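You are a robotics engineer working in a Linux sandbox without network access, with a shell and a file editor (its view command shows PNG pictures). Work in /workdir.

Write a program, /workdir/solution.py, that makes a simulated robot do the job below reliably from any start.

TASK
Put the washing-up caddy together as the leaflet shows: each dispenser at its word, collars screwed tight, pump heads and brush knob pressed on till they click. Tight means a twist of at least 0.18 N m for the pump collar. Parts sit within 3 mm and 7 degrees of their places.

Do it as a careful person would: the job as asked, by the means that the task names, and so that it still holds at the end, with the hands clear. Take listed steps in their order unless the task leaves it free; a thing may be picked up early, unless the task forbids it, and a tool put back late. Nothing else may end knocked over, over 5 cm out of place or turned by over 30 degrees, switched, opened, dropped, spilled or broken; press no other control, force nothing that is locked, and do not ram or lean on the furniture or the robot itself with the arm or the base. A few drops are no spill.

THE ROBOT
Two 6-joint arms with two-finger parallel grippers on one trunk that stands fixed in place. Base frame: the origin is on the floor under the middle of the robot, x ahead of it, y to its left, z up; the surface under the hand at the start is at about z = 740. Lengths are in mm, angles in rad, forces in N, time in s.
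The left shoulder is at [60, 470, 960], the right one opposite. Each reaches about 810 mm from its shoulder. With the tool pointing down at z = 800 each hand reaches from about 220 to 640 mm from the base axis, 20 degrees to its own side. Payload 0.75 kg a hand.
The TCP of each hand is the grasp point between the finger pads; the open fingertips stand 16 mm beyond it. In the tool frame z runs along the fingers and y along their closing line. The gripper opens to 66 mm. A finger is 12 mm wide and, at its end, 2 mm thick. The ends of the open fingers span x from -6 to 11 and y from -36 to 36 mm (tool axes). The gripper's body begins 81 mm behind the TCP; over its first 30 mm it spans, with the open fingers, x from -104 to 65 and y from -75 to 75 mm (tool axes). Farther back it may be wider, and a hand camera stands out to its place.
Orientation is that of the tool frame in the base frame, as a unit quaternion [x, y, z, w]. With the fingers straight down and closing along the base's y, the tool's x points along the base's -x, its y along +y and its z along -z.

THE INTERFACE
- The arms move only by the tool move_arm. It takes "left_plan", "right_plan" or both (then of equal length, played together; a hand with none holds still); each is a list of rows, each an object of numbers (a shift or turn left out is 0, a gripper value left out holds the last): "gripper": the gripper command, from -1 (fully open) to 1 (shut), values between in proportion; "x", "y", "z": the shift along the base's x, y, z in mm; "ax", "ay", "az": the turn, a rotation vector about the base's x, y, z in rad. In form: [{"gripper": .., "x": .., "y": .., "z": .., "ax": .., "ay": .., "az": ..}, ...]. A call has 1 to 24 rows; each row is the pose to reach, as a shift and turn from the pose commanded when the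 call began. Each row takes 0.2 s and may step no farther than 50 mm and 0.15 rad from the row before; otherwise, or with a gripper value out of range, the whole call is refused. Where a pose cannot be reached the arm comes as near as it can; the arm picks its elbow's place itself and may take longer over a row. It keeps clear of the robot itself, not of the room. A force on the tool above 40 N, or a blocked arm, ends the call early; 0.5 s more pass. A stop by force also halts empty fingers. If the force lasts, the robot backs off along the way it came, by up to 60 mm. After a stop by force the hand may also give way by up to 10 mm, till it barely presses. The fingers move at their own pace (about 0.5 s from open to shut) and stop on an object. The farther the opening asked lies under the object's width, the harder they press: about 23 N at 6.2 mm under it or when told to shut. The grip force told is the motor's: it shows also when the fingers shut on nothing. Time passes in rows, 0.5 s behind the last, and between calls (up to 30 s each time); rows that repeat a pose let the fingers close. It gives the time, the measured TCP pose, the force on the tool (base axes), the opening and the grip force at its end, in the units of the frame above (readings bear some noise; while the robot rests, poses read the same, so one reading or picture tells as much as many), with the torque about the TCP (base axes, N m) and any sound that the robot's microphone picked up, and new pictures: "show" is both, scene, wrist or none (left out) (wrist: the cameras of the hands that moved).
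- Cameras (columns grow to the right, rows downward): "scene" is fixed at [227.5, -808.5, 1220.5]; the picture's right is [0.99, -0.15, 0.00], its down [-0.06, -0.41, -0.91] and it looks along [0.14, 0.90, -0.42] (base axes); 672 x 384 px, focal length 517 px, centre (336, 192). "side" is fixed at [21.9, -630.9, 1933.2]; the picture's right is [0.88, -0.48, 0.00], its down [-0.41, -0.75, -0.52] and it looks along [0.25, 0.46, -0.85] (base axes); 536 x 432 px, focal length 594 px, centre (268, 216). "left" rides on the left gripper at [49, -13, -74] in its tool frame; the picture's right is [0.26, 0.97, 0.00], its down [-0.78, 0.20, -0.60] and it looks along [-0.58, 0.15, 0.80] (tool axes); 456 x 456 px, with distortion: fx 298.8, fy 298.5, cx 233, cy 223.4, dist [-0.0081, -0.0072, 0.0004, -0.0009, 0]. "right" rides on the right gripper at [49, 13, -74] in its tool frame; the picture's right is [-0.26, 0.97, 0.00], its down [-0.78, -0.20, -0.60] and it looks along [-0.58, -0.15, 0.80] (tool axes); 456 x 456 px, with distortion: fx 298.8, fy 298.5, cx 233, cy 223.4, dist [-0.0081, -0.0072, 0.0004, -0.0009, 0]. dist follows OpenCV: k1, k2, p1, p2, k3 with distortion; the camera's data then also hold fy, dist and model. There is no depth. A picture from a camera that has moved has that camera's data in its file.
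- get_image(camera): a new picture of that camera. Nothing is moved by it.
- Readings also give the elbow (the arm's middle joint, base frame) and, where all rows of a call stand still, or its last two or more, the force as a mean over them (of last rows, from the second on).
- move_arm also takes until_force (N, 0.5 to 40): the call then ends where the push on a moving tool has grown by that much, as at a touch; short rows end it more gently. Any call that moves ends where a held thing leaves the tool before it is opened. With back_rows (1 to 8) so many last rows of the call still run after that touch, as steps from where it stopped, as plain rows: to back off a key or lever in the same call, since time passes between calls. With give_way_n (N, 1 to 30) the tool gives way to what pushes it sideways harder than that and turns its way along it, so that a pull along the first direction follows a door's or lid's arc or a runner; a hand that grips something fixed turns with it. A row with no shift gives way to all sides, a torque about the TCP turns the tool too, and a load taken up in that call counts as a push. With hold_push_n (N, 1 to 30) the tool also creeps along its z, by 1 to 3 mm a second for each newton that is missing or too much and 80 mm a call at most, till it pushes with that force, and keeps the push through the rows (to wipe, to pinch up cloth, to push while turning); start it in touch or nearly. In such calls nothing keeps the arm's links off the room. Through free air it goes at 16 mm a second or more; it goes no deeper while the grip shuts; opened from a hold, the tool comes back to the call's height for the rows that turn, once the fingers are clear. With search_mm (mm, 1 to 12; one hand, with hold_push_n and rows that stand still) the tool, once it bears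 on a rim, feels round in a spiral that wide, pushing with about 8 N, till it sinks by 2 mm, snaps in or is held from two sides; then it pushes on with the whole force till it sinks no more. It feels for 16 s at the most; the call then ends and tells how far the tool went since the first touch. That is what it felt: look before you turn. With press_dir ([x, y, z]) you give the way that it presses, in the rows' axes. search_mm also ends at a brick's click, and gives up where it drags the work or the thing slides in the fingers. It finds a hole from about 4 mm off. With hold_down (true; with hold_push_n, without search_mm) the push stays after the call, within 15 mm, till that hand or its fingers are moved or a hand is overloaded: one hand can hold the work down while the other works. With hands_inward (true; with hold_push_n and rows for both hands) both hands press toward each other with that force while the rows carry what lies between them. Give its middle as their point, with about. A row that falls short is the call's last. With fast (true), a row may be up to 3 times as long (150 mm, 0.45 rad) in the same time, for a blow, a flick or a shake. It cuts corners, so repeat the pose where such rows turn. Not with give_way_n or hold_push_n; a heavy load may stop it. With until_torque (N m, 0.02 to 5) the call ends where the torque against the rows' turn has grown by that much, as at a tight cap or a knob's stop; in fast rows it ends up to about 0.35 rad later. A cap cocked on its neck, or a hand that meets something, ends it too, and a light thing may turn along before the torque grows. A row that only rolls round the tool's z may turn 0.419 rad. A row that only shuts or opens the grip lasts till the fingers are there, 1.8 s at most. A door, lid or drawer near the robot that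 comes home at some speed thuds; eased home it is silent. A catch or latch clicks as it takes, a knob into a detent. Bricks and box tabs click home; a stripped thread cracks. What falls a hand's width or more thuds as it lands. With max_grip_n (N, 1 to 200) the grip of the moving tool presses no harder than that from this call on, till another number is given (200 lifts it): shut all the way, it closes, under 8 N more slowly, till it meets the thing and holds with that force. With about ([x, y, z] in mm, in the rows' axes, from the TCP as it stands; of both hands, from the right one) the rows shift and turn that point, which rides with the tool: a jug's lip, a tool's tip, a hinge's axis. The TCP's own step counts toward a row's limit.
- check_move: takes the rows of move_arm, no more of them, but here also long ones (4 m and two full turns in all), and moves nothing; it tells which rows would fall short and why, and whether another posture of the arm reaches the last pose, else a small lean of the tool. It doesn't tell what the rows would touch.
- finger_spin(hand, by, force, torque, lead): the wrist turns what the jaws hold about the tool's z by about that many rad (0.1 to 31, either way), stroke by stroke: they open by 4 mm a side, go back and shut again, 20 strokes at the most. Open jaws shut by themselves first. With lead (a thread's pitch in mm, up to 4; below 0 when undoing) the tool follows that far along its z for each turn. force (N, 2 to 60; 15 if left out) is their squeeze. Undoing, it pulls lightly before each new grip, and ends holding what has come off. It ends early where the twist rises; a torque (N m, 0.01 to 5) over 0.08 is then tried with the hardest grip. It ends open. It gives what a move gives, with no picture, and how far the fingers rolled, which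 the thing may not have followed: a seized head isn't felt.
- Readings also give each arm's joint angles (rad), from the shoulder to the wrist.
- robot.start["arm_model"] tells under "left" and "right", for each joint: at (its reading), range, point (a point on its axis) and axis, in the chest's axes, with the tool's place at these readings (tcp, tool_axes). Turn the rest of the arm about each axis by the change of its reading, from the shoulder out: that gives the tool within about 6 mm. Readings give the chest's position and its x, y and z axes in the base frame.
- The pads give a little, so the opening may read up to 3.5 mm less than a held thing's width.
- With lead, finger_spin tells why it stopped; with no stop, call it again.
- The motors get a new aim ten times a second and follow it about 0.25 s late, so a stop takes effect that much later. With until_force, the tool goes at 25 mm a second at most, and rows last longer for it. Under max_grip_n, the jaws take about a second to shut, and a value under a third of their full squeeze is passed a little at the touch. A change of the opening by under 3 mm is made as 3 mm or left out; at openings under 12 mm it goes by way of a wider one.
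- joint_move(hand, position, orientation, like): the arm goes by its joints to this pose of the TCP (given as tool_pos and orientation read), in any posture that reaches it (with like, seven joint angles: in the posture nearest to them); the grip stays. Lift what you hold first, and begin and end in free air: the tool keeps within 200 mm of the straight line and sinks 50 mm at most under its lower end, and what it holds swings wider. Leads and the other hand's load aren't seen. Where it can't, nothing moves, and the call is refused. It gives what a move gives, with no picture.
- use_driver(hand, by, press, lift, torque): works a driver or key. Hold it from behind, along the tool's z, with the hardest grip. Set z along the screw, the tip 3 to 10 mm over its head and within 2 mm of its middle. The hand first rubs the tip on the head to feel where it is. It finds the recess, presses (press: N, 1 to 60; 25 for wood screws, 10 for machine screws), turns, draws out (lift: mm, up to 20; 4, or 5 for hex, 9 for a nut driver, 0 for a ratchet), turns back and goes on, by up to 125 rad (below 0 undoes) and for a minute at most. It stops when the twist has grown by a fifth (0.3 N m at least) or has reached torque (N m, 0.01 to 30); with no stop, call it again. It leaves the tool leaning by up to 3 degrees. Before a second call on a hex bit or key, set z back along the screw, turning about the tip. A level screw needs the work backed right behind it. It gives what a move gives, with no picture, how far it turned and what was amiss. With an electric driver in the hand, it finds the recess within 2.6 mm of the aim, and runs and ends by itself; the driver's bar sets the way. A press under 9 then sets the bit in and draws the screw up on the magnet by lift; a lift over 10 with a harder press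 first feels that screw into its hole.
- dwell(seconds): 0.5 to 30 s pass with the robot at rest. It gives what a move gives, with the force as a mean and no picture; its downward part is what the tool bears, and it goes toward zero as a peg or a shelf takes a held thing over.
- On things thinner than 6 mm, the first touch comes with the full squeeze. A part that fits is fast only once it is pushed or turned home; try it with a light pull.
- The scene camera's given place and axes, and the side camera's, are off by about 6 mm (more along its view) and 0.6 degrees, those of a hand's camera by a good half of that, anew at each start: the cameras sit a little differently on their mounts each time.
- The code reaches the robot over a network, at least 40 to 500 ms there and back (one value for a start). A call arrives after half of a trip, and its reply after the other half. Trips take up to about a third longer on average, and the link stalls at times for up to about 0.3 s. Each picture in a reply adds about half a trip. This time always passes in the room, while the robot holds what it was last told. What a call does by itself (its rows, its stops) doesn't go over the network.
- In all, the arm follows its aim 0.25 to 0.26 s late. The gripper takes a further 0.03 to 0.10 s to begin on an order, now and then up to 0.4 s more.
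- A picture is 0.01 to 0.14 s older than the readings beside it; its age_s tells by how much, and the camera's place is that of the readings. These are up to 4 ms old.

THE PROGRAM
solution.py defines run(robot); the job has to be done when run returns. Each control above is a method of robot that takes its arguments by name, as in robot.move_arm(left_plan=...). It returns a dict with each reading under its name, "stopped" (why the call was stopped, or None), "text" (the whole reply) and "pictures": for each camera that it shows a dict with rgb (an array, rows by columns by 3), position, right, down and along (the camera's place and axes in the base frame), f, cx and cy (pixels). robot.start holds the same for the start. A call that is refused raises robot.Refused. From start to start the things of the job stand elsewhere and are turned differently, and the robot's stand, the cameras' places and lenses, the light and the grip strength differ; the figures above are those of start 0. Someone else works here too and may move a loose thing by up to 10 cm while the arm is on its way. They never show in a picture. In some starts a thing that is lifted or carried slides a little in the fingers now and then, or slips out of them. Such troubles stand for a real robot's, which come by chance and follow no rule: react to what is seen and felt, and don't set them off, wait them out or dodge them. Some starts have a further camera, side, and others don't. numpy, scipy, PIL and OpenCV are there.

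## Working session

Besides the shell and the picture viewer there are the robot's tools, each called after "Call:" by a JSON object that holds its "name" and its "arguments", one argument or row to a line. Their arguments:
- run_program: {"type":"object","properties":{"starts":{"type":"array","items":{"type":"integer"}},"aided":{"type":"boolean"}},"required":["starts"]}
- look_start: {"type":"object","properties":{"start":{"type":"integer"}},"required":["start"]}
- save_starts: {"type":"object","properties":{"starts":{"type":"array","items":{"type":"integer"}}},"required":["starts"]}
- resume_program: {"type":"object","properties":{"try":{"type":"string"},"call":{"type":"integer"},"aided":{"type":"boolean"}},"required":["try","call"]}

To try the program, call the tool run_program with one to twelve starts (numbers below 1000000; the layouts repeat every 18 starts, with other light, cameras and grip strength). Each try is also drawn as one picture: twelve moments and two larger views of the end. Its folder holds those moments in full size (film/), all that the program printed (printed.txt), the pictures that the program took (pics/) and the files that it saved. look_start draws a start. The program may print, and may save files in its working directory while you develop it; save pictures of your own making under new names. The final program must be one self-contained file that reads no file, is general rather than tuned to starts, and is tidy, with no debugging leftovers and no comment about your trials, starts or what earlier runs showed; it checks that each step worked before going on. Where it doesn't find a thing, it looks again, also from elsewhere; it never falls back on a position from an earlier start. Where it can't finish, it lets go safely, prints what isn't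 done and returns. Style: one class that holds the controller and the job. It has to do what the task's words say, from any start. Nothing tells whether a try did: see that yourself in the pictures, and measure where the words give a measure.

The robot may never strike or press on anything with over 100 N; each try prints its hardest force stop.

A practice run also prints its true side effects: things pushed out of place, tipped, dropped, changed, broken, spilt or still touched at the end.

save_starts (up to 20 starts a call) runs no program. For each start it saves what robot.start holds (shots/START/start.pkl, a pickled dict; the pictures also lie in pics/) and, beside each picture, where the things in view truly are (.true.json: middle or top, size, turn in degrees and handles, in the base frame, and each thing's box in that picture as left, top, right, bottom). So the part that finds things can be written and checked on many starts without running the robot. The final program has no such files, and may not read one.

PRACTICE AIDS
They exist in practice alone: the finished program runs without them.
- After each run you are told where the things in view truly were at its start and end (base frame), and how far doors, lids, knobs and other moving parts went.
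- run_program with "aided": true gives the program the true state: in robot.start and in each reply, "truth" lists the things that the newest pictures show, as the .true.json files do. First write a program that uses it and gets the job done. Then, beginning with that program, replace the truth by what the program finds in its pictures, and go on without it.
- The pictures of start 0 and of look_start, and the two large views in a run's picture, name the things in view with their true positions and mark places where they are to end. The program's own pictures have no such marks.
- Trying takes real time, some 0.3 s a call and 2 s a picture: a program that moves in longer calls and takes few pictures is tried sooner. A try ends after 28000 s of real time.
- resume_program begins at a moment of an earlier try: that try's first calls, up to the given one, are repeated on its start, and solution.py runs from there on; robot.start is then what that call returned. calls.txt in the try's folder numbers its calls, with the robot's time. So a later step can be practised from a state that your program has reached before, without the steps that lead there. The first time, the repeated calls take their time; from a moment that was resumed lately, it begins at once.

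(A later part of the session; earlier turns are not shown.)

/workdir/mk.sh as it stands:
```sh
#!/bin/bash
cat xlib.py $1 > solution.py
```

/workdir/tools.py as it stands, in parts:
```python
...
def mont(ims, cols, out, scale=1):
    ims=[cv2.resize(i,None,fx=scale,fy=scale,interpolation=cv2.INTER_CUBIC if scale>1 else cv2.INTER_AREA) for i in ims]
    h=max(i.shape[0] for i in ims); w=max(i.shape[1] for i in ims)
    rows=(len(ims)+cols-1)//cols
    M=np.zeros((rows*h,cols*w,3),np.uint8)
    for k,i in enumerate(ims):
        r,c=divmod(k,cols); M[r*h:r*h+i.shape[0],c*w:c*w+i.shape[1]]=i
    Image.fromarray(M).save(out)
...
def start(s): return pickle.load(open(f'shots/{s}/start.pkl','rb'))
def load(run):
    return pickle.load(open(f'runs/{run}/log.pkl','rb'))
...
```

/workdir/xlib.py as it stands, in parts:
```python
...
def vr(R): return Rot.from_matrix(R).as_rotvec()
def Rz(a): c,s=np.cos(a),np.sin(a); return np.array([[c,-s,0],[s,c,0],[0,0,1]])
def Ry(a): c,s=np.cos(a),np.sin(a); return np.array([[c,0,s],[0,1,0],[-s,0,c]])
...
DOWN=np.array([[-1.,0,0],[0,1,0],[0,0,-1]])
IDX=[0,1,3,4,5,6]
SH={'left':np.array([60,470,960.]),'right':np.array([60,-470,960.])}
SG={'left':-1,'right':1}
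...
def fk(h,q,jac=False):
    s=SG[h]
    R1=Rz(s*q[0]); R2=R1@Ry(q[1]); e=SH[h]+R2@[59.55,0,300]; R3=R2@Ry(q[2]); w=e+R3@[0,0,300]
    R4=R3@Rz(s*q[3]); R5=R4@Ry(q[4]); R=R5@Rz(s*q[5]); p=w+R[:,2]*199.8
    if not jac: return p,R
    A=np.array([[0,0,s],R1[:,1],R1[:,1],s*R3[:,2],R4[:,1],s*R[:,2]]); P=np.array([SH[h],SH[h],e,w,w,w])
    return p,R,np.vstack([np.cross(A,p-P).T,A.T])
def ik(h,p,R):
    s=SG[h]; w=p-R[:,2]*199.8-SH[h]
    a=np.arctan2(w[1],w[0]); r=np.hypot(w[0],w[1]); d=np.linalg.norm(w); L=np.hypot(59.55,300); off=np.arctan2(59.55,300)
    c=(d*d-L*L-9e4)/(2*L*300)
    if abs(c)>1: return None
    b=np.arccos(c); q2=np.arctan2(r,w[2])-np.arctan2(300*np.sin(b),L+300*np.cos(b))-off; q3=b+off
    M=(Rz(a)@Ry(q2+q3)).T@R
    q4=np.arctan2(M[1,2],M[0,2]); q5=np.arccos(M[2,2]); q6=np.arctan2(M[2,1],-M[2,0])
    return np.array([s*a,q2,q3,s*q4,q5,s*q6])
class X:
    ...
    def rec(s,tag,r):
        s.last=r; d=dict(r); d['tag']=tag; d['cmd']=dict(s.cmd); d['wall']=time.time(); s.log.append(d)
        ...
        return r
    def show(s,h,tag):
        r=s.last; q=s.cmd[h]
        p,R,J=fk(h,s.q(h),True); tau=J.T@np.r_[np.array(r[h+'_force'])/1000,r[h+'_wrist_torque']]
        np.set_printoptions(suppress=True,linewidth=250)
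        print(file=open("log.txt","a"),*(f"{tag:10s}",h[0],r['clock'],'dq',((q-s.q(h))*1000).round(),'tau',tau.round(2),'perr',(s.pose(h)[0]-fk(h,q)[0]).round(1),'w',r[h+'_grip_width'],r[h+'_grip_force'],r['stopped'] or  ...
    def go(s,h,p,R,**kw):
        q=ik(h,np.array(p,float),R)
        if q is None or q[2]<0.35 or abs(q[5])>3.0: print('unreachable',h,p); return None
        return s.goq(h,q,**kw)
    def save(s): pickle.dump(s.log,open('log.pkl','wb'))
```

Call:
{"name": "run_program", "arguments": {
  "starts": [3,6],
  "aided": true
}}

```text
start 3: the program ran to its end; ended at 183 s after 155 calls; force stops 0; side effects: none; picture: runs/006_start3/film.png
truly, at the start (base frame, mm): caddy base middle [483.0, -90.0, 760.0], turned -90.0 degrees; dish soap dispenser middle [565.0, 224.0, 794.0], turned 16.0 degrees; soap pump middle [446.0, -373.0, 819.0], turned -73.0 degrees; hand soap dispenser middle [594.0, 131.0, 794.0], turned 32.0 degrees; soap pump middle [503.0, -356.0, 819.0], turned -73.0 degrees; drain grid middle [349.0, 170.0, 768.0], turned -163.0 degrees; pumice block middle [615.0, -71.0, 767.0], turned -158.0 degrees; laundry soap bar middle [597.0, -307.0, 767.0], turned 67.0 degrees; brush dish middle [326.0, -244.0, 752.0], turned -126.0 degrees; brush head middle [353.0, -367.0, 764.0], turned 85.0 degrees; pump collar middle [369.0, 26.0, 748.0], turned 18.0 degrees; pump head middle [388.0, -98.0, 750.0], turned -48.0 degrees; pump collar middle [329.0, -63.0, 748.0], turned -18.0 degrees; pump head middle [300.0, -121.0, 750.0], turned -75.0 degrees; brush knob middle [595.0, -218.0, 756.0], turned 102.0 degrees; pump block middle [475.0, -365.0, 776.0], turned -73.0 degrees
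truly, at the end (base frame, mm): caddy base middle [484.0, -89.0, 760.0], turned -90.0 degrees; dish soap dispenser middle [565.0, 224.0, 794.0], turned 16.0 degrees; soap pump middle [446.0, -373.0, 819.0], turned -73.0 degrees; hand soap dispenser middle [594.0, 131.0, 794.0], turned 32.0 degrees; soap pump middle [503.0, -356.0, 819.0], turned -73.0 degrees; drain grid middle [349.0, 170.0, 768.0], turned -163.0 degrees; pumice block middle [615.0, -71.0, 767.0], turned -158.0 degrees; laundry soap bar middle [597.0, -307.0, 767.0], turned 67.0 degrees; brush dish middle [326.0, -244.0, 752.0], turned -126.0 degrees; brush head middle [353.0, -367.0, 764.0], turned 85.0 degrees; pump collar middle [369.0, 26.0, 748.0], turned 18.0 degrees; pump head middle [388.0, -98.0, 750.0], turned -48.0 degrees; pump collar middle [329.0, -63.0, 748.0], turned -18.0 degrees; pump head middle [300.0, -121.0, 750.0], turned -75.0 degrees; brush knob middle [595.0, -218.0, 756.0], turned 102.0 degrees; link tube middle [409.0, 372.0, 771.0], turned -90.0 degrees
unreachable right [np.float64(205.12326273914977), np.float64(-149.5194614510442), 960]
unreachable right [np.float64(238.12386700379335), np.float64(-76.64312703328969), 910]

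start 6: the program ran to its end; ended at 179 s after 155 calls; force stops 0; side effects: none; picture: runs/006_start6/film.png
truly, at the start (base frame, mm): caddy base middle [466.0, -67.0, 760.0], turned -88.0 degrees; dish soap dispenser middle [384.0, 206.0, 794.0], turned 56.0 degrees; soap pump middle [562.0, -275.0, 819.0], turned -105.0 degrees; hand soap dispenser middle [466.0, 178.0, 794.0], turned -102.0 degrees; soap pump middle [620.0, -290.0, 819.0], turned -105.0 degrees; drain grid middle [612.0, 112.0, 768.0], turned -61.0 degrees; pumice block middle [517.0, 261.0, 767.0], turned 25.0 degrees; laundry soap bar middle [593.0, 7.0, 767.0], turned 19.0 degrees; brush dish middle [581.0, -86.0, 752.0], turned 31.0 degrees; brush head middle [335.0, -309.0, 764.0], turned 44.0 degrees; pump collar middle [376.0, -37.0, 748.0], turned -148.0 degrees; pump head middle [374.0, -99.0, 750.0], turned -126.0 degrees; pump collar middle [303.0, -35.0, 748.0], turned 115.0 degrees; pump head middle [379.0, -241.0, 750.0], turned 104.0 degrees; brush knob middle [563.0, -181.0, 756.0], turned 148.0 degrees; link tube middle [409.0, 372.0, 771.0], turned -90.0 degrees
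truly, at the end (base frame, mm): caddy base middle [469.0, -62.0, 760.0], turned -88.0 degrees; dish soap dispenser middle [384.0, 206.0, 794.0], turned 56.0 degrees; soap pump middle [562.0, -275.0, 819.0], turned -105.0 degrees; hand soap dispenser middle [466.0, 178.0, 794.0], turned -102.0 degrees; soap pump middle [620.0, -290.0, 819.0], turned -105.0 degrees; drain grid middle [612.0, 112.0, 768.0], turned -61.0 degrees; pumice block middle [517.0, 261.0, 767.0], turned 25.0 degrees; laundry soap bar middle [593.0, 7.0, 767.0], turned 19.0 degrees; brush dish middle [581.0, -86.0, 752.0], turned 31.0 degrees; brush head middle [335.0, -309.0, 764.0], turned 44.0 degrees; pump collar middle [376.0, -37.0, 748.0], turned -148.0 degrees; pump head middle [374.0, -99.0, 750.0], turned -126.0 degrees; pump collar middle [303.0, -35.0, 748.0], turned 115.0 degrees; pump head middle [379.0, -241.0, 750.0], turned 104.0 degrees; brush knob middle [563.0, -181.0, 756.0], turned 148.0 degrees; link tube middle [409.0, 372.0, 771.0], turned -90.0 degrees
unreachable right [np.float64(205.12326273914977), np.float64(-149.5194614510442), 960]
unreachable right [np.float64(238.12386700379335), np.float64(-76.64312703328969), 910]
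```

```bash
cd /workdir && cat > t2.py <<'E'
from tools import *
from xlib import *
np.set_printoptions(suppress=True,linewidth=200,precision=1)
for run in('006_start3','006_start6'):
    L=load(run); out={}
    for i,r in enumerate(L):
        if r['tag'][0]=='j' or r['tag'] in('rest','a'):
            q=ik('left',np.array(r['left_tool_pos']),Rot.from_quat(r['left_orientation']).as_matrix())
            if r['tag']=='a': q0=q; c0=r['cmd']['left']
            out.setdefault(r['tag'],[]).append(np.r_[r['cmd']['left']-c0,q-q0]*1e3)
    print(np.array(out['rest'])[:,6:])
    for j in range(6):
        A=np.array(out[f'j{j}']); print('j',j,'cmd',A[:,j]); print('    got',A[:,6+j]); print('   others sd',A[:,6:].std(0))
    for r in L[-11:]: print(r['tag'],r['clock'],r['right_tool_pos'],r['right_force'],r['stopped'],[ (k,r[k]) for k in r if k not in L[1] and k!='truth'])
print(L[-9]['text'])
E
python3 t2.py
```

```text
Traceback (most recent call last):
  File "/workdir/t2.py", line 7, in <module>
    if r['tag'][0]=='j' or r['tag'] in('rest','a'):
       ~~~~~~~~^^^
IndexError: string index out of range
```

```bash
cd /workdir && sed -i "s/r\['tag'\]\[0\]/r['tag'][:1]/" t2.py && python3 t2.py
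```

```text
[[ 0.   0.8 -0.7  0.  -0.1  1.9]
 [ 0.3 -0.5  1.2 -0.6 -2.6  2.2]
 [ 0.2 -0.1  0.5 -0.6 -2.3  2. ]]
j 0 cmd [ 0.7  1.4  2.1  2.8  3.5  4.2  3.5  2.8  2.1  1.4  0.7  0.  -0.7 -1.4 -2.1 -2.8 -3.5 -4.2  0. ]
    got [ 0.2  0.2  0.3  0.3  0.4  0.5  0.5  0.5  0.5  0.6  0.5  0.5  0.5  0.5  0.4  0.5  0.5  0.  -0.1]
   others sd [0.2 1.8 3.  0.  1.2 0.9]
j 1 cmd [  5.  10.  15.  20.  25.  30.  25.  20.  15.  10.   5.   0.  -5. -10. -15. -20. -25. -30.   0.]
    got [ 7.3  7.1 17.9 19.2 19.1 29.9 31.4 29.1 30.9 31.3 31.7 29.7 26.2 22.5 19.3 15.  15.   2.3  1.2]
   others sd [0.2 9.9 4.4 1.1 4.7 0.3]
j 2 cmd [  4.   8.  12.  16.  20.  24.  20.  16.  12.   8.   4.   0.  -4.  -8. -12. -16. -20. -24.   0.]
    got [  0.6   2.1   4.6   9.9  11.6  13.1  16.2  17.   16.9  14.5   7.5   0.6  -1.   -4.1  -7.1 -15.8 -22.4 -26.   -0.1]
   others sd [ 0.4  2.1 12.5  1.3  3.4  0.5]
j 3 cmd [ 1.5  3.   4.5  6.   7.5  9.   7.5  6.   4.5  3.   1.5  0.  -1.5 -3.  -4.5 -6.  -7.5 -9.   0. ]
    got [-0.6 -0.6  3.2  3.2  3.2  3.2  3.2  3.2  3.2  3.2  3.2 -0.6 -0.6 -0.6 -0.6 -5.1 -5.1 -5.1 -5.1]
   others sd [0.2 0.9 1.5 3.2 1.1 0.5]
j 4 cmd [  2.   4.   6.   8.  10.  12.  10.   8.   6.   4.   2.   0.  -2.  -4.  -6.  -8. -10. -12.   0.]
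    got [-1.7 -1.4 -2.3 -2.6 -3.   1.6  2.5 -0.8  0.1  9.3  2.  -2.   2.  -6.5 -7.7 -8.1 -7.5 -6.9 -8.7]
   others sd [0.5 1.6 6.1 2.5 4.5 0.8]
j 5 cmd [  2.   4.   6.   8.  10.  12.  10.   8.   6.   4.   2.   0.  -2.  -4.  -6.  -8. -10. -12.   0.]
    got [ 6.2  5.9 11.  12.7 12.8 12.5 12.5 12.5 12.6 12.3 12.2 12.3  6.5  6.   6.   6.   6.1  1.7  9.3]
   others sd [0.2 1.1 3.7 0.5 2.4 3.4]
 167.9 [478.5, -129.2, 927.2] [-7.0, -5.2, 0.1] None [("right joints allow a turn about the tool's z of", [2.967, -2.967])]
above 169.3 [481.2, -127.7, 792.6] [0.9, 1.6, 3.7] None [("right joints allow a turn about the tool's z of", [2.967, -2.967])]
touch 171.2 [480.2, -128.8, 769.6] [0.7, 0.6, -0.8] stopped in row 6 (right hand): the force on the tool changed by as much as was asked; the commanded pose now lies on the row's line, as far along as the tool got [("right joints allow a turn about the tool's z of", [2.967, -2.967]), ('stopped in row 6 (right hand)', "the force on the tool changed by as much as was asked; the commanded pose now lies on the row's line, as far along as the tool got")]
zero 172.4 [479.9, -129.0, 769.6] [-3.7, -3.0, -0.8] None [('left_mean force', [-0.67, 0.12, -0.5]), ('right_mean force', [-2.52, -2.29, -0.67]), ("right joints allow a turn about the tool's z of", [2.967, -2.967])]
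zero 173.6 [480.0, -128.8, 769.8] [-2.7, -1.9, 0.9] None [('left_mean force', [-0.87, 0.09, -0.49]), ('right_mean force', [-3.15, -2.67, -0.4]), ("right joints allow a turn about the tool's z of", [2.967, -2.967])]
up 174.8 [477.1, -130.6, 784.2] [1.7, 1.1, -6.5] None [('left_mean force', [-0.89, 0.08, -0.25]), ('right_mean force', [1.95, 1.27, -5.49]), ("right joints allow a turn about the tool's z of", [2.967, -2.967])]
zero 176.0 [477.2, -130.5, 784.6] [2.2, 2.0, -6.1] None [('left_mean force', [-0.72, 0.01, -0.18]), ('right_mean force', [2.19, 1.24, -5.63]), ("right joints allow a turn about the tool's z of", [2.967, -2.967])]
slide 179.0 [480.5, -8.0, 798.3] [-8.1, -10.4, 2.2] None [("right joints allow a turn about the tool's z of", [2.793, -3.142])]
up 180.2 [477.0, -12.7, 817.7] [1.4, 1.5, -4.6] None [('left_mean force', [-0.96, 0.02, -0.13]), ('right_mean force', [1.23, 0.9, -5.22]), ("right joints allow a turn about the tool's z of", [2.793, -3.142])]
up 181.4 [478.8, -10.3, 857.7] [1.1, 0.4, -4.2] None [('left_mean force', [-0.4, -0.02, -0.42]), ('right_mean force', [1.1, 0.99, -4.62]), ("right joints allow a turn about the tool's z of", [2.793, -3.142])]
up 182.7 [482.0, -6.6, 900.1] [0.6, -0.2, -4.1] None [('left_mean force', [-0.62, 0.11, -0.09]), ('right_mean force', [1.21, 1.69, -4.5]), ("right joints allow a turn about the tool's z of", [2.793, -3.142])]
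[[-0.1  0.4 -0.8 -0.   0.3 -0.1]
 [-0.1  1.1 -2.4 -0.   1.3 -0.1]
 [-0.5 -1.6  2.5  1.2 -3.5 -0.6]]
j 0 cmd [ 0.7  1.4  2.1  2.8  3.5  4.2  3.5  2.8  2.1  1.4  0.7  0.  -0.7 -1.4 -2.1 -2.8 -3.5 -4.2  0. ]
    got [-0.5 -0.6 -0.6 -0.1 -0.1 -0.4 -0.4 -0.4 -0.3 -0.3  0.2  0.4  0.1  0.2  0.  -1.  -1.  -1.1 -1.4]
   others sd [0.5 2.1 3.  0.6 2.2 1.2]
j 1 cmd [  5.  10.  15.  20.  25.  30.  25.  20.  15.  10.   5.   0.  -5. -10. -15. -20. -25. -30.   0.]
    got [ 4.8  6.8  6.8  7.1 12.6 19.6 21.1 20.1 22.2 22.4 22.2 20.  19.9  8.6  7.7 -1.1 -2.6 -0.8 -1. ]
   others sd [0.4 8.9 5.5 0.9 4.8 0.5]
j 2 cmd [  4.   8.  12.  16.  20.  24.  20.  16.  12.   8.   4.   0.  -4.  -8. -12. -16. -20. -24.   0.]
    got [  9.3   7.3  19.1  23.1  28.7  26.7  25.1  21.3  14.7  13.5   7.    5.5  -5.2  -6.5 -11.6 -11.7 -13.2 -21.9  11.2]
   others sd [ 0.3  1.9 14.9  1.1  5.2  0.4]
j 3 cmd [ 1.5  3.   4.5  6.   7.5  9.   7.5  6.   4.5  3.   1.5  0.  -1.5 -3.  -4.5 -6.  -7.5 -9.   0. ]
    got [  0.    0.    0.    0.    0.    0.    0.    0.    0.    0.    0.    0.   -5.   -3.8  -3.8  -3.8 -10.1 -10.1   0. ]
   others sd [0.4 0.9 4.1 3.3 4.  0.4]
j 4 cmd [  2.   4.   6.   8.  10.  12.  10.   8.   6.   4.   2.   0.  -2.  -4.  -6.  -8. -10. -12.   0.]
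    got [ -7.   -5.7  -5.6  -6.5  -5.9   2.8   3.1  10.2   5.7  -3.6   0.5  -4.   -5.5  -4.9  -4.5 -13.1 -10.8 -21.5  -8.5]
   others sd [0.3 1.1 4.7 1.2 6.8 0.4]
j 5 cmd [  2.   4.   6.   8.  10.  12.  10.   8.   6.   4.   2.   0.  -2.  -4.  -6.  -8. -10. -12.   0.]
    got [ 1.2  1.3  8.7 10.3 10.5 10.5 10.6 10.8 10.7 10.8  4.4  4.4  4.5  4.5  0.  -0.2 -0.2 -0.2  4.2]
   others sd [0.2 1.3 3.2 0.7 2.4 4.4]
 164.4 [463.9, -103.4, 927.5] [-6.7, -6.5, -0.3] None [("right joints allow a turn about the tool's z of", [2.967, -2.967])]
above 165.8 [465.8, -101.6, 794.7] [1.8, 1.2, 3.1] None [("right joints allow a turn about the tool's z of", [2.967, -2.967])]
touch 167.9 [466.7, -101.0, 769.7] [0.0, 0.3, 1.8] stopped in row 8 (right hand): the force on the tool changed by as much as was asked; the commanded pose now lies on the row's line, as far along as the tool got [("right joints allow a turn about the tool's z of", [2.967, -2.967]), ('stopped in row 8 (right hand)', "the force on the tool changed by as much as was asked; the commanded pose now lies on the row's line, as far along as the tool got")]
zero 169.1 [466.7, -101.0, 769.7] [0.5, 1.0, 0.9] None [('left_mean force', [-1.07, 0.37, -0.64]), ('right_mean force', [0.35, 0.31, 0.95]), ("right joints allow a turn about the tool's z of", [2.967, -2.967])]
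zero 170.3 [466.7, -101.0, 769.7] [-0.1, 1.7, 0.6] None [('left_mean force', [-1.03, 0.2, -0.15]), ('right_mean force', [0.66, 0.53, 0.63]), ("right joints allow a turn about the tool's z of", [2.967, -2.967])]
up 171.4 [464.3, -102.9, 784.3] [5.9, 5.3, -6.8] None [('left_mean force', [-0.72, 0.28, -0.22]), ('right_mean force', [6.25, 5.65, -5.76]), ("right joints allow a turn about the tool's z of", [2.967, -2.967])]
zero 172.7 [464.3, -103.0, 784.6] [5.5, 4.4, -5.1] None [('left_mean force', [-1.16, 0.43, -0.27]), ('right_mean force', [5.63, 5.16, -5.78]), ("right joints allow a turn about the tool's z of", [2.967, -2.967])]
slide 175.7 [466.3, 16.9, 795.8] [-8.3, -10.2, 1.7] None [("right joints allow a turn about the tool's z of", [2.793, -3.142])]
up 176.8 [465.0, 14.0, 813.8] [1.7, 1.0, -5.6] None [('left_mean force', [-0.75, -0.09, -0.38]), ('right_mean force', [1.37, 1.21, -5.67]), ("right joints allow a turn about the tool's z of", [2.793, -3.142])]
up 178.0 [467.2, 16.4, 853.7] [1.0, 1.3, -5.2] None [('left_mean force', [-0.67, 0.13, -0.59]), ('right_mean force', [1.72, 1.67, -5.32]), ("right joints allow a turn about the tool's z of", [2.793, -3.142])]
up 179.2 [467.7, 17.9, 895.7] [0.1, -0.2, -5.0] None [('left_mean force', [-0.62, 0.19, -0.02]), ('right_mean force', [1.84, 1.99, -4.43]), ("right joints allow a turn about the tool's z of", [2.793, -3.142])]
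clock: 167.9
left_tool_pos: [331.3, 378.9, 1032.3]
left_orientation: [0.002, 1.0, -0.005, -0.003]
left_force: [-0.5, 0.7, 0.1]
left_wrist_torque: [0.01, -0.07, 0.01]
left_grip_width: 0.0
left_grip_force: 21.0
left_joint angles: [0.316, -0.232, 0.0, 1.916, 0.012, 1.463, 0.311]
left_elbow: [49.2, 473.1, 1266.1]
right_tool_pos: [466.7, -101.0, 769.7]
right_orientation: [-0.354, 0.913, 0.079, 0.187]
right_force: [0.0, 0.3, 1.8]
right_wrist_torque: [-0.01, 0.0, 0.02]
right_grip_width: 0.0
right_grip_force: 21.4
right_joint angles: [0.731, 0.716, 0.0, 1.562, 0.03, 0.459, -0.031]
right_elbow: [240.1, -307.9, 1148.1]
right joints allow a turn about the tool's z of: [2.967, -2.967]
chest position: [-0.1, 0.1, 960.1]
chest axes: [[1.0, 0.0, 0.0001], [0.0, 1.0, 0.0], [-0.0001, 0.0, 1.0]]
stopped in row 8 (right hand): the force on the tool changed by as much as was asked; the commanded pose now lies on the row's line, as far along as the tool got
```

```bash
cd /workdir && cat > t2.py <<'E'
from tools import *
from xlib import *
np.set_printoptions(suppress=True,linewidth=200,precision=1)
def joints(r,h):
    q0=np.array(r[h+'_joint angles'])[IDX]; q=q0.copy(); Rr=Rot.from_quat(r[h+'_orientation']).as_matrix()
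    for it in range(2):
        p,R,J=fk(h,q,True); e=SH[h]+Rz(SG[h]*q[0])@Ry(q[1])@[59.55,0,300]; Je=np.zeros((3,6)); Je[:,:2]=np.cross(J[3:,:2].T,e-SH[h]).T
        A=np.vstack([J[:3]/.1,J[3:]/.0007,Je/.15,np.eye(6)/.0008]); b=np.r_[(r[h+'_tool_pos']-p)/.1,vr(Rr@R.T)/.0007,(r[h+'_elbow']-e)/.15,(q0-q)/.0008]
        d=np.linalg.lstsq(A,b,rcond=None)[0]; q=q+d
    return q,b
if __name__=='__main__':
  for run in('006_start3','006_start6'):
    L=load(run); out={}; B=[]
    for i,r in enumerate(L):
        if r['tag'][:1]=='j' or r['tag'] in('rest','a'):
            q,b=joints(r,'left'); B.append(b); qr=np.array(r['left_joint angles'])[IDX]
            if r['tag']=='a': q0=q; c0=r['cmd']['left']
            out.setdefault(r['tag'],[]).append(np.r_[r['cmd']['left']-c0,q-q0,qr-q0]*1e3)
    print(np.array(out['rest'])[:,6:]); print(np.mean(B,0),np.std(B,0))
    for j in range(6):
        A=np.array(out[f'j{j}']); print('j',j,'cmd',A[:,j]); print('    got',A[:,6+j]); print('    raw',A[:,12+j]); print('   others sd',A[:,6:12].std(0))
  p=[r for r in L if r['tag']=='grip'][0]['pictures']['right']; print({k:v for k,v in p.items() if k!='rgb'})
  print(robot_keys:=[k for k in L[14]])
E
python3 t2.py
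```

```text
[[ 0.   1.1 -1.6  0.   1.   1.9 -0.5  2.1 -1.3 -0.5  1.8  1.4]
 [ 0.1  1.  -1.8 -0.3  0.3  2.  -0.5  2.1 -1.3 -0.5  1.8  1.4]
 [ 0.1  1.4 -2.7 -0.4  0.7  2.  -0.5  2.1 -3.3 -0.5  1.8  1.4]]
[-0.1  0.1  0.1 -0.4 -0.2  0.3 -0.5 -0.4 -0.6 -0.4  0.   0.3 -0.2  0.2 -0.3] [0.6 0.6 0.4 0.7 0.9 0.6 2.  1.8 1.5 0.5 0.8 0.7 0.5 0.7 0.7]
j 0 cmd [ 0.7  1.4  2.1  2.8  3.5  4.2  3.5  2.8  2.1  1.4  0.7  0.  -0.7 -1.4 -2.1 -2.8 -3.5 -4.2  0. ]
    got [ 0.1  0.1  0.   0.   0.1  0.2  0.2  0.3  0.3  0.4  0.4  0.4  0.4  0.4  0.3  0.3  0.3  0.  -0.1]
    raw [-0.5 -0.5 -0.5 -0.5 -0.5 -0.5 -0.5 -0.5 -0.5 -0.5 -0.5 -0.5 -0.5 -0.5 -0.5 -0.5 -0.5 -0.5 -0.5]
   others sd [0.1 2.1 3.3 0.1 1.4 1. ]
j 1 cmd [  5.  10.  15.  20.  25.  30.  25.  20.  15.  10.   5.   0.  -5. -10. -15. -20. -25. -30.   0.]
    got [ 8.8  8.8 20.6 20.4 21.7 33.3 33.2 32.6 33.2 32.9 33.  31.8 28.3 23.2 20.1 16.6 16.4  4.4  4.2]
    raw [ 9.1  9.1 21.1 21.1 23.1 33.1 33.1 33.1 33.1 33.1 33.1 31.1 28.1 23.1 19.1 17.1 16.1  5.1  4.1]
   others sd [ 0.3 10.   3.6  1.   4.3  0.2]
j 2 cmd [  4.   8.  12.  16.  20.  24.  20.  16.  12.   8.   4.   0.  -4.  -8. -12. -16. -20. -24.   0.]
    got [ -3.3  -3.3  -1.5   8.8   9.9  10.7  11.5  11.2  11.9  11.7   5.9  -0.9  -2.   -7.7 -11.3 -19.9 -23.4 -24.9  -2.5]
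    raw [ -3.3  -3.3  -1.3   8.7  10.7  10.7  10.7  10.7  10.7  10.7   5.7   0.7  -1.3  -6.3 -10.3 -19.3 -22.3 -24.3  -1.3]
   others sd [ 0.5  1.4 11.8  1.   3.1  0.3]
j 3 cmd [ 1.5  3.   4.5  6.   7.5  9.   7.5  6.   4.5  3.   1.5  0.  -1.5 -3.  -4.5 -6.  -7.5 -9.   0. ]
    got [-0.8 -0.8  3.1  3.1  3.1  3.1  3.1  3.1  3.1  3.1  3.1 -0.7 -0.7 -0.8 -0.8 -5.7 -5.6 -5.6 -5.6]
    raw [-0.5 -0.5  3.5  3.5  3.5  3.5  3.5  3.5  3.5  3.5  3.5 -0.5 -0.5 -0.5 -0.5 -5.5 -5.5 -5.5 -5.5]
   others sd [0.1 0.3 0.7 3.4 1.1 0.2]
j 4 cmd [  2.   4.   6.   8.  10.  12.  10.   8.   6.   4.   2.   0.  -2.  -4.  -6.  -8. -10. -12.   0.]
    got [ 0.  -0.1  0.   1.5  1.7  4.7  6.   6.   6.4 11.4  7.8  0.7  6.  -4.3 -4.3 -3.6 -3.8 -3.8 -3.8]
    raw [-0.2 -0.2 -0.2  1.8  1.8  4.8  6.8  6.8  6.8 11.8  8.8  1.8  6.8 -4.2 -4.2 -4.2 -4.2 -4.2 -4.2]
   others sd [0.5 1.4 5.7 2.6 4.7 0.4]
j 5 cmd [  2.   4.   6.   8.  10.  12.  10.   8.   6.   4.   2.   0.  -2.  -4.  -6.  -8. -10. -12.   0.]
    got [ 6.4  6.3 10.2 12.1 12.1 12.  12.  12.  12.1 12.  11.9 12.   6.4  6.3  6.3  6.3  6.4  1.7  8.8]
    raw [ 6.4  6.4  9.4 11.4 11.4 11.4 11.4 11.4 11.4 11.4 11.4 11.4  6.4  6.4  6.4  6.4  6.4  1.4  8.4]
   others sd [0.1 0.2 3.  0.3 2.9 3.1]
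[[-0.1  0.3 -0.5 -0.   0.1 -0.  -0.4  1.3 -0.2 -0.3  0.9 -1.5]
 [-0.1  0.3 -0.8 -0.  -0.  -0.  -0.4  1.3 -0.2 -0.3  0.9 -1.5]
 [-0.3  0.5 -1.4  0.6 -0.3 -0.2 -0.4  1.3 -2.2 -0.3  0.9 -1.5]]
[-0.4 -0.  -0.1 -0.1 -0.6  0.3 -0.2  0.5 -0.4 -0.4 -0.1 -0.1 -0.1  0.2 -0.3] [0.6 0.7 0.5 0.8 0.7 0.5 1.8 1.5 1.8 0.6 0.7 0.9 0.6 0.7 0.5]
j 0 cmd [ 0.7  1.4  2.1  2.8  3.5  4.2  3.5  2.8  2.1  1.4  0.7  0.  -0.7 -1.4 -2.1 -2.8 -3.5 -4.2  0. ]
    got [-0.2 -0.2 -0.3  0.1  0.1 -0.1 -0.1 -0.1 -0.  -0.   0.1  0.3  0.1  0.1  0.  -0.8 -0.8 -1.  -1.2]
    raw [-0.4 -0.4 -0.4 -0.4 -0.4 -0.4 -0.4 -0.4 -0.4 -0.4 -0.4 -0.4 -0.4 -0.4 -0.4 -1.4 -1.4 -1.4 -1.4]
   others sd [0.4 2.1 3.7 0.4 2.5 1.1]
j 1 cmd [  5.  10.  15.  20.  25.  30.  25.  20.  15.  10.   5.   0.  -5. -10. -15. -20. -25. -30.   0.]
    got [ 7.3  8.4  8.   8.1 13.7 23.2 23.9 24.2 24.7 23.9 24.3 23.2 23.4 10.6 10.4  0.2  0.2  0.2 -0.3]
    raw [ 6.3  8.3  8.3  8.3 13.3 22.3 24.3 24.3 24.3 24.3 24.3 22.3 22.3 10.3 10.3  1.3  1.3 -0.7 -0.7]
   others sd [0.3 9.5 5.5 0.9 5.2 0.5]
j 2 cmd [  4.   8.  12.  16.  20.  24.  20.  16.  12.   8.   4.   0.  -4.  -8. -12. -16. -20. -24.   0.]
    got [  6.    6.6  17.2  20.2  23.9  24.6  24.2  20.8  13.3   5.7   4.8   1.1  -9.7 -10.8 -12.2 -12.5 -17.7 -24.5   8.7]
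    raw [  6.8   6.8  16.8  20.8  23.8  23.8  23.8  20.8  13.8   6.8   4.8   0.8  -9.2 -11.2 -13.2 -13.2 -18.2 -25.2   7.8]
   others sd [ 0.3  1.8 15.   1.   5.1  0.3]
j 3 cmd [ 1.5  3.   4.5  6.   7.5  9.   7.5  6.   4.5  3.   1.5  0.  -1.5 -3.  -4.5 -6.  -7.5 -9.   0. ]
    got [ -0.8  -0.8  -0.4  -0.4  -0.3  -0.3  -0.3  -0.3  -0.2  -0.3  -0.3  -0.3  -5.6  -3.9  -3.9  -3.9 -10.6 -10.6  -1. ]
    raw [ -0.3  -0.3  -0.3  -0.3  -0.3  -0.3  -0.3  -0.3  -0.3  -0.3  -0.3  -0.3  -5.3  -3.3  -3.3  -3.3 -10.3 -10.3  -1.3]
   others sd [0.3 0.2 3.5 3.3 3.8 0.2]
j 4 cmd [  2.   4.   6.   8.  10.  12.  10.   8.   6.   4.   2.   0.  -2.  -4.  -6.  -8. -10. -12.   0.]
    got [ -4.2  -4.3  -4.3  -4.2  -6.1   5.7   5.8  11.8   5.8  -0.1   0.7  -0.2  -4.8  -5.   -4.2  -8.9  -8.5 -19.8  -4.4]
    raw [ -4.1  -4.1  -4.1  -4.1  -6.1   5.9   5.9  12.9   5.9   0.9   0.9   0.9  -4.1  -4.1  -4.1  -8.1  -8.1 -20.1  -4.1]
   others sd [0.2 0.5 4.4 1.  6.7 0.1]
j 5 cmd [  2.   4.   6.   8.  10.  12.  10.   8.   6.   4.   2.   0.  -2.  -4.  -6.  -8. -10. -12.   0.]
    got [ 2.6  2.7 10.7 12.1 12.2 12.2 12.2 12.2 12.2 12.3  5.7  5.7  5.7  5.7  1.   0.9  0.1  0.1  5.7]
    raw [ 2.5  2.5 11.5 12.5 12.5 12.5 12.5 12.5 12.5 12.5  5.5  5.5  5.5  5.5  0.5  0.5 -1.5 -1.5  5.5]
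   others sd [0.1 0.8 2.6 0.5 2.3 4.7]
{'position': array([ 282.3, -368.4, 1105. ]), 'right': array([0.3, 1. , 0. ]), 'down': array([ 0.8, -0.2,  0.6]), 'along': array([ 0.6, -0.1, -0.8]), 'f': 298.8, 'cx': 233.0, 'cy': 223.4, 'fy': 298.5, 'dist': array([-0., -0.,  0., -0.,  0.]), 'model': 'radial', 'age_s': 0.027}
['stopped', 'text', 'clock', 'left_tool_pos', 'left_orientation', 'left_force', 'left_mean force', 'left_wrist_torque', 'left_grip_width', 'left_grip_force', 'left_joint angles', 'left_elbow', 'right_tool_pos', 'right_orientation', 'right_force', 'right_mean force', 'right_wrist_torque', 'right_grip_width', 'right_grip_force', 'right_joint angles', 'right_elbow', "left joints allow a turn about the tool's z of", 'chest position', 'chest axes', 'truth', 'pictures', 'tag', 'cmd', 'wall']
```

```bash
cd /workdir && python3 - <<'E'
s=open('xlib.py').read()
s=s.replace("    return np.array([s*a,q2,q3,s*q4,q5,s*q6])","    if abs(q4)>2.2: q4,q5,q6=q4-np.pi*np.sign(q4),-q5,q6-np.pi*np.sign(q6)\n    return np.array([s*a,q2,q3,s*q4,q5,s*q6])")
s=s.replace("    def show(s,h,tag):","""    def path(s,h,Q,tag,**kw):
        p0,R0=fk(h,s.cmd[h]); rows=[]
        for q in Q:
            p,R=fk(h,q); rows.append(dict(zip(('x','y','z','ax','ay','az'),map(float,np.r_[p-p0,vr(R@R0.T)]))))
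        r=s.r.move_arm(**{h+'_plan':rows},**kw); s.cmd[h]=np.array(Q[-1]); s.rec(tag,r); return r
    def show(s,h,tag):""")
open('xlib.py','w').write(s)
E
cat > e5.py <<'E'
def run(robot):
    x=X(robot)
    T=robot.start['truth']
    home={'left':[330,380,1030],'right':[330,-380,1030]}
    for h in home: x.go(h,home[h],DOWN)
    def pic(tag,c): x.rec(tag,{**x.last,**robot.get_image(camera=c)})
    x.go('left',[300,120,930],Rz(-1.0)@DOWN)
    az=np.arctan2(590,240)
    for d,z in((200,980),(110,930)):
      x.go('right',[300-d*np.cos(az),120-d*np.sin(az),z],Rz(az)@Ry(-1.0)@DOWN)
      for yaw in (az-np.pi/2,az-3*np.pi/4,az-np.pi,az-5*np.pi/4,az-3*np.pi/2+0.1):
        x.go('left',[300,120,930],Rz(yaw)@DOWN,hold=2,grip=-1 if d>150 else 0,tag='pose')
        pic('grip','right')
    x.go('right',[300-230*np.cos(az),120-230*np.sin(az),1000],Rz(az)@Ry(-1.0)@DOWN)
    x.go('right',home['right'],DOWN)
    rng=np.random.default_rng(0)
    u=np.array([.015,.04,.035,.02,.025,.025])
    for name,p,R in (('P',[480,120,930],Rz(-0.7)@DOWN),('Q',[460,-30,900],Rz(-0.9)@Ry(-0.6)@DOWN)):
      x.go('left',p,R,grip=1,tag='a'); q=x.cmd['left'].copy()
      for mode,prof in dict(A=[1,1,0,0],B=[1,1,.75,.5,.3,.15,.05,0,0],C=[1,-.8,.65,-.5,.4,-.3,.2,-.1,0,0],D=[1,1,-.7,-.7,.5,.5,-.3,-.3,.15,.15,0,0],E=[2,2,1,0,0]).items():
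        for k in range(12):
            t=q+rng.uniform(-.006,.006,6)
            x.path('left',[t-u*f for f in prof],name+mode)
    c=[t for t in T if t['name']=='caddy base'][0]; a=np.radians(c['yaw']); p=np.array(c['centre'][:2])+34*np.array([np.cos(a),np.sin(a)])
    R=Rz(np.arctan2(p[1]+470,p[0]-60))@Ry(-0.4)@DOWN
    x.go('left',home['left'],DOWN)
    x.go('right',[*p,930],R,grip=1)
    x.go('right',[*p,790],R,tag='above')
    x.go('right',[*p,764],R,tag='in')
    x.go('right',[p[0],p[1]+120,764],R,tag='slide',step=8)
    x.go('right',[p[0],p[1]+110,764],R,tag='slide',step=8)
    x.go('right',[p[0],p[1]+110,900],R,tag='slide')
    x.save()
E
./mk.sh e5.py; python3 -c "import solution"
```

```text
(no output)
```

Call:
{"name": "run_program", "arguments": {
  "starts": [3,6],
  "aided": true
}}

```text
start 3: the program crashed; ended at 93 s after 53 calls; force stops 0; side effects: none; picture: runs/007_start3/film.png
truly, at the start (base frame, mm): caddy base middle [483.0, -90.0, 760.0], turned -90.0 degrees; dish soap dispenser middle [565.0, 224.0, 794.0], turned 16.0 degrees; soap pump middle [446.0, -373.0, 819.0], turned -73.0 degrees; hand soap dispenser middle [594.0, 131.0, 794.0], turned 32.0 degrees; soap pump middle [503.0, -356.0, 819.0], turned -73.0 degrees; drain grid middle [349.0, 170.0, 768.0], turned -163.0 degrees; pumice block middle [615.0, -71.0, 767.0], turned -158.0 degrees; laundry soap bar middle [597.0, -307.0, 767.0], turned 67.0 degrees; brush dish middle [326.0, -244.0, 752.0], turned -126.0 degrees; brush head middle [353.0, -367.0, 764.0], turned 85.0 degrees; pump collar middle [369.0, 26.0, 748.0], turned 18.0 degrees; pump head middle [388.0, -98.0, 750.0], turned -48.0 degrees; pump collar middle [329.0, -63.0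, 748.0], turned -18.0 degrees; pump head middle [300.0, -121.0, 750.0], turned -75.0 degrees; brush knob middle [595.0, -218.0, 756.0], turned 102.0 degrees; pump block middle [475.0, -365.0, 776.0], turned -73.0 degrees
truly, at the end (base frame, mm): caddy base middle [483.0, -90.0, 760.0], turned -90.0 degrees; dish soap dispenser middle [565.0, 224.0, 794.0], turned 16.0 degrees; soap pump middle [446.0, -373.0, 819.0], turned -73.0 degrees; hand soap dispenser middle [594.0, 131.0, 794.0], turned 32.0 degrees; soap pump middle [503.0, -356.0, 819.0], turned -73.0 degrees; drain grid middle [349.0, 170.0, 768.0], turned -163.0 degrees; pumice block middle [615.0, -71.0, 767.0], turned -158.0 degrees; laundry soap bar middle [597.0, -307.0, 767.0], turned 67.0 degrees; brush dish middle [326.0, -244.0, 752.0], turned -126.0 degrees; brush head middle [353.0, -367.0, 764.0], turned 85.0 degrees; pump collar middle [369.0, 26.0, 748.0], turned 18.0 degrees; pump head middle [388.0, -98.0, 750.0], turned -48.0 degrees; pump collar middle [329.0, -63.0, 748.0], turned -18.0 degrees; pump head middle [300.0, -121.0, 750.0], turned -75.0 degrees; brush knob middle [595.0, -218.0, 756.0], turned 102.0 degrees; pump block middle [475.0, -365.0, 776.0], turned -73.0 degrees
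Traceback (most recent call last):
  File "solution.py", line 96, in run
    x.path('left',[t-u*f for f in prof],name+mode)
    ~~~~~~^^^^^^^^^^^^^^^^^^^^^^^^^^^^^^^^^^^^^^^^
  File "solution.py", line 63, in path
    r=s.r.move_arm(**{h+'_plan':rows},**kw); s.cmd[h]=np.array(Q[-1]); s.rec(tag,r); return r
Refused: row 2 steps farther than a row can; nothing moved

start 6: the program crashed; ended at 92 s after 53 calls; force stops 0; side effects: none; picture: runs/007_start6/film.png
truly, at the start (base frame, mm): caddy base middle [466.0, -67.0, 760.0], turned -88.0 degrees; dish soap dispenser middle [384.0, 206.0, 794.0], turned 56.0 degrees; soap pump middle [562.0, -275.0, 819.0], turned -105.0 degrees; hand soap dispenser middle [466.0, 178.0, 794.0], turned -102.0 degrees; soap pump middle [620.0, -290.0, 819.0], turned -105.0 degrees; drain grid middle [612.0, 112.0, 768.0], turned -61.0 degrees; pumice block middle [517.0, 261.0, 767.0], turned 25.0 degrees; laundry soap bar middle [593.0, 7.0, 767.0], turned 19.0 degrees; brush dish middle [581.0, -86.0, 752.0], turned 31.0 degrees; brush head middle [335.0, -309.0, 764.0], turned 44.0 degrees; pump collar middle [376.0, -37.0, 748.0], turned -148.0 degrees; pump head middle [374.0, -99.0, 750.0], turned -126.0 degrees; pump collar middle [303.0, -35.0, 748.0], turned 115.0 degrees; pump head middle [379.0, -241.0, 750.0], turned 104.0 degrees; brush knob middle [563.0, -181.0, 756.0], turned 148.0 degrees; link tube middle [409.0, 372.0, 771.0], turned -90.0 degrees
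truly, at the end (base frame, mm): caddy base middle [466.0, -67.0, 760.0], turned -88.0 degrees; dish soap dispenser middle [384.0, 206.0, 794.0], turned 56.0 degrees; soap pump middle [562.0, -275.0, 819.0], turned -105.0 degrees; hand soap dispenser middle [466.0, 178.0, 794.0], turned -102.0 degrees; soap pump middle [620.0, -290.0, 819.0], turned -105.0 degrees; drain grid middle [612.0, 112.0, 768.0], turned -61.0 degrees; pumice block middle [517.0, 261.0, 767.0], turned 25.0 degrees; laundry soap bar middle [593.0, 7.0, 767.0], turned 19.0 degrees; brush dish middle [581.0, -86.0, 752.0], turned 31.0 degrees; brush head middle [335.0, -309.0, 764.0], turned 44.0 degrees; pump collar middle [376.0, -37.0, 748.0], turned -148.0 degrees; pump head middle [374.0, -99.0, 750.0], turned -126.0 degrees; pump collar middle [303.0, -35.0, 748.0], turned 115.0 degrees; pump head middle [379.0, -241.0, 750.0], turned 104.0 degrees; brush knob middle [563.0, -181.0, 756.0], turned 148.0 degrees; filter spout middle [546.0, 376.0, 812.0], turned -90.0 degrees
Traceback (most recent call last):
  File "solution.py", line 96, in run
    x.path('left',[t-u*f for f in prof],name+mode)
    ~~~~~~^^^^^^^^^^^^^^^^^^^^^^^^^^^^^^^^^^^^^^^^
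  File "solution.py", line 63, in path
    r=s.r.move_arm(**{h+'_plan':rows},**kw); s.cmd[h]=np.array(Q[-1]); s.rec(tag,r); return r
Refused: row 2 steps farther than a row can; nothing moved
```

```bash
cd /workdir && sed -i 's/u=np.array(\[.015,.04,.035,.02,.025,.025\])/u=np.array([.015,.04,-.03,.02,-.025,.025])/' e5.py && ./mk.sh e5.py
```

```text
(no output)
```

Call:
{"name": "run_program", "arguments": {
  "starts": [3],
  "aided": true
}}

```text
start 3: the program ran to its end; ended at 329 s after 156 calls; force stops 0; side effects: none; picture: runs/008_start3/film.png
truly, at the start (base frame, mm): caddy base middle [483.0, -90.0, 760.0], turned -90.0 degrees; dish soap dispenser middle [565.0, 224.0, 794.0], turned 16.0 degrees; soap pump middle [446.0, -373.0, 819.0], turned -73.0 degrees; hand soap dispenser middle [594.0, 131.0, 794.0], turned 32.0 degrees; soap pump middle [503.0, -356.0, 819.0], turned -73.0 degrees; drain grid middle [349.0, 170.0, 768.0], turned -163.0 degrees; pumice block middle [615.0, -71.0, 767.0], turned -158.0 degrees; laundry soap bar middle [597.0, -307.0, 767.0], turned 67.0 degrees; brush dish middle [326.0, -244.0, 752.0], turned -126.0 degrees; brush head middle [353.0, -367.0, 764.0], turned 85.0 degrees; pump collar middle [369.0, 26.0, 748.0], turned 18.0 degrees; pump head middle [388.0, -98.0, 750.0], turned -48.0 degrees; pump collar middle [329.0, -63.0, 748.0], turned -18.0 degrees; pump head middle [300.0, -121.0, 750.0], turned -75.0 degrees; brush knob middle [595.0, -218.0, 756.0], turned 102.0 degrees; pump block middle [475.0, -365.0, 776.0], turned -73.0 degrees
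truly, at the end (base frame, mm): caddy base middle [494.0, -27.0, 760.0], turned -89.0 degrees; dish soap dispenser middle [565.0, 224.0, 794.0], turned 16.0 degrees; soap pump middle [446.0, -373.0, 819.0], turned -73.0 degrees; hand soap dispenser middle [594.0, 131.0, 794.0], turned 32.0 degrees; soap pump middle [503.0, -356.0, 819.0], turned -73.0 degrees; drain grid middle [349.0, 170.0, 768.0], turned -163.0 degrees; pumice block middle [615.0, -71.0, 767.0], turned -158.0 degrees; laundry soap bar middle [597.0, -307.0, 767.0], turned 67.0 degrees; brush dish middle [326.0, -244.0, 752.0], turned -126.0 degrees; brush head middle [353.0, -367.0, 764.0], turned 85.0 degrees; pump collar middle [369.0, 26.0, 748.0], turned 18.0 degrees; pump head middle [388.0, -98.0, 750.0], turned -48.0 degrees; pump collar middle [329.0, -63.0, 748.0], turned -18.0 degrees; pump head middle [300.0, -121.0, 750.0], turned -75.0 degrees; brush knob middle [595.0, -218.0, 756.0], turned 102.0 degrees; link tube middle [409.0, 372.0, 771.0], turned -90.0 degrees
```

```bash
cd /workdir && cat > t3.py <<'E'
from t2 import *
np.set_printoptions(precision=2)
L=load('008_start3'); out={}
for r in L:
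    if len(r['tag'])==2 and r['tag'][0] in 'PQ':
        q=joints(r,'left')[0]; out.setdefault(r['tag'],[]).append(np.r_[(q-r['cmd']['left'])*1e3,r['left_tool_pos']-fk('left',r['cmd']['left'])[0]])
for k,v in out.items(): print(k,'mean',np.mean(v,0).round(1),'sd',np.std(v,0))
P=[r['pictures']['right'] for r in L if r['tag']=='grip']
print(repr(P[0]['position'].tolist()),P[0]['right'].tolist())
mont([(255*(p['rgb']/255)**0.6).astype(np.uint8) for p in P],5,'v/a.png',0.85)
E
python3 t3.py
```

```text
PA mean [ -8.2  -7.6  11.2  15.5  12.1 -10.6  -2.7   3.9   0.9] sd [2.12 4.04 6.17 2.51 3.64 2.87 0.59 0.99 0.62]
PB mean [ -9.4  -9.1  13.1  14.1  10.7 -10.4  -2.1   4.7   1.1] sd [0.95 2.48 4.73 2.02 3.13 2.17 0.51 0.47 0.63]
PC mean [-6.   1.3  7.1 16.7  6.7 -6.6 -2.3  1.8 -2.8] sd [1.29 2.54 4.93 1.11 3.7  1.66 0.61 0.69 1.4 ]
PD mean [-4.9  5.7 11.9 16.7  4.8 -7.3 -3.2  1.9 -6.6] sd [1.97 5.67 7.31 1.67 3.31 2.81 0.84 1.09 1.82]
PE mean [ -5.5 -13.7  22.5  14.    7.9  -8.7  -4.5   3.9   0.8] sd [1.99 3.94 8.27 2.74 5.66 2.52 0.78 0.76 0.86]
QA mean [ -8.2 -12.3  24.1  32.5   7.4 -34.7  -3.3   5.8  -2.5] sd [2.1  1.47 2.62 4.06 3.18 4.89 1.01 0.57 0.47]
QB mean [ -9.2 -10.4  20.8  31.8   8.9 -32.5  -2.4   5.9  -2.6] sd [1.33 1.46 2.84 3.14 3.48 3.25 0.6  0.54 0.31]
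QC mean [ -7.3  -0.2  18.4  36.7   3.5 -35.5  -3.3   4.   -7.5] sd [1.3  2.34 5.16 3.07 3.68 4.36 0.91 0.87 0.9 ]
QD mean [ -5.3   3.7  16.8  32.8   5.4 -34.4  -4.    3.7  -9.5] sd [1.7  2.92 4.15 2.62 3.6  4.17 0.99 0.65 1.48]
QE mean [ -6.4 -12.4  24.5  31.8   5.8 -35.6  -4.    5.   -2.4] sd [1.66 2.82 5.03 3.71 4.71 4.48 0.86 0.89 0.75]
[184.9, -148.7, 985.9] [-0.8247, 0.5201, 0.2222]
```

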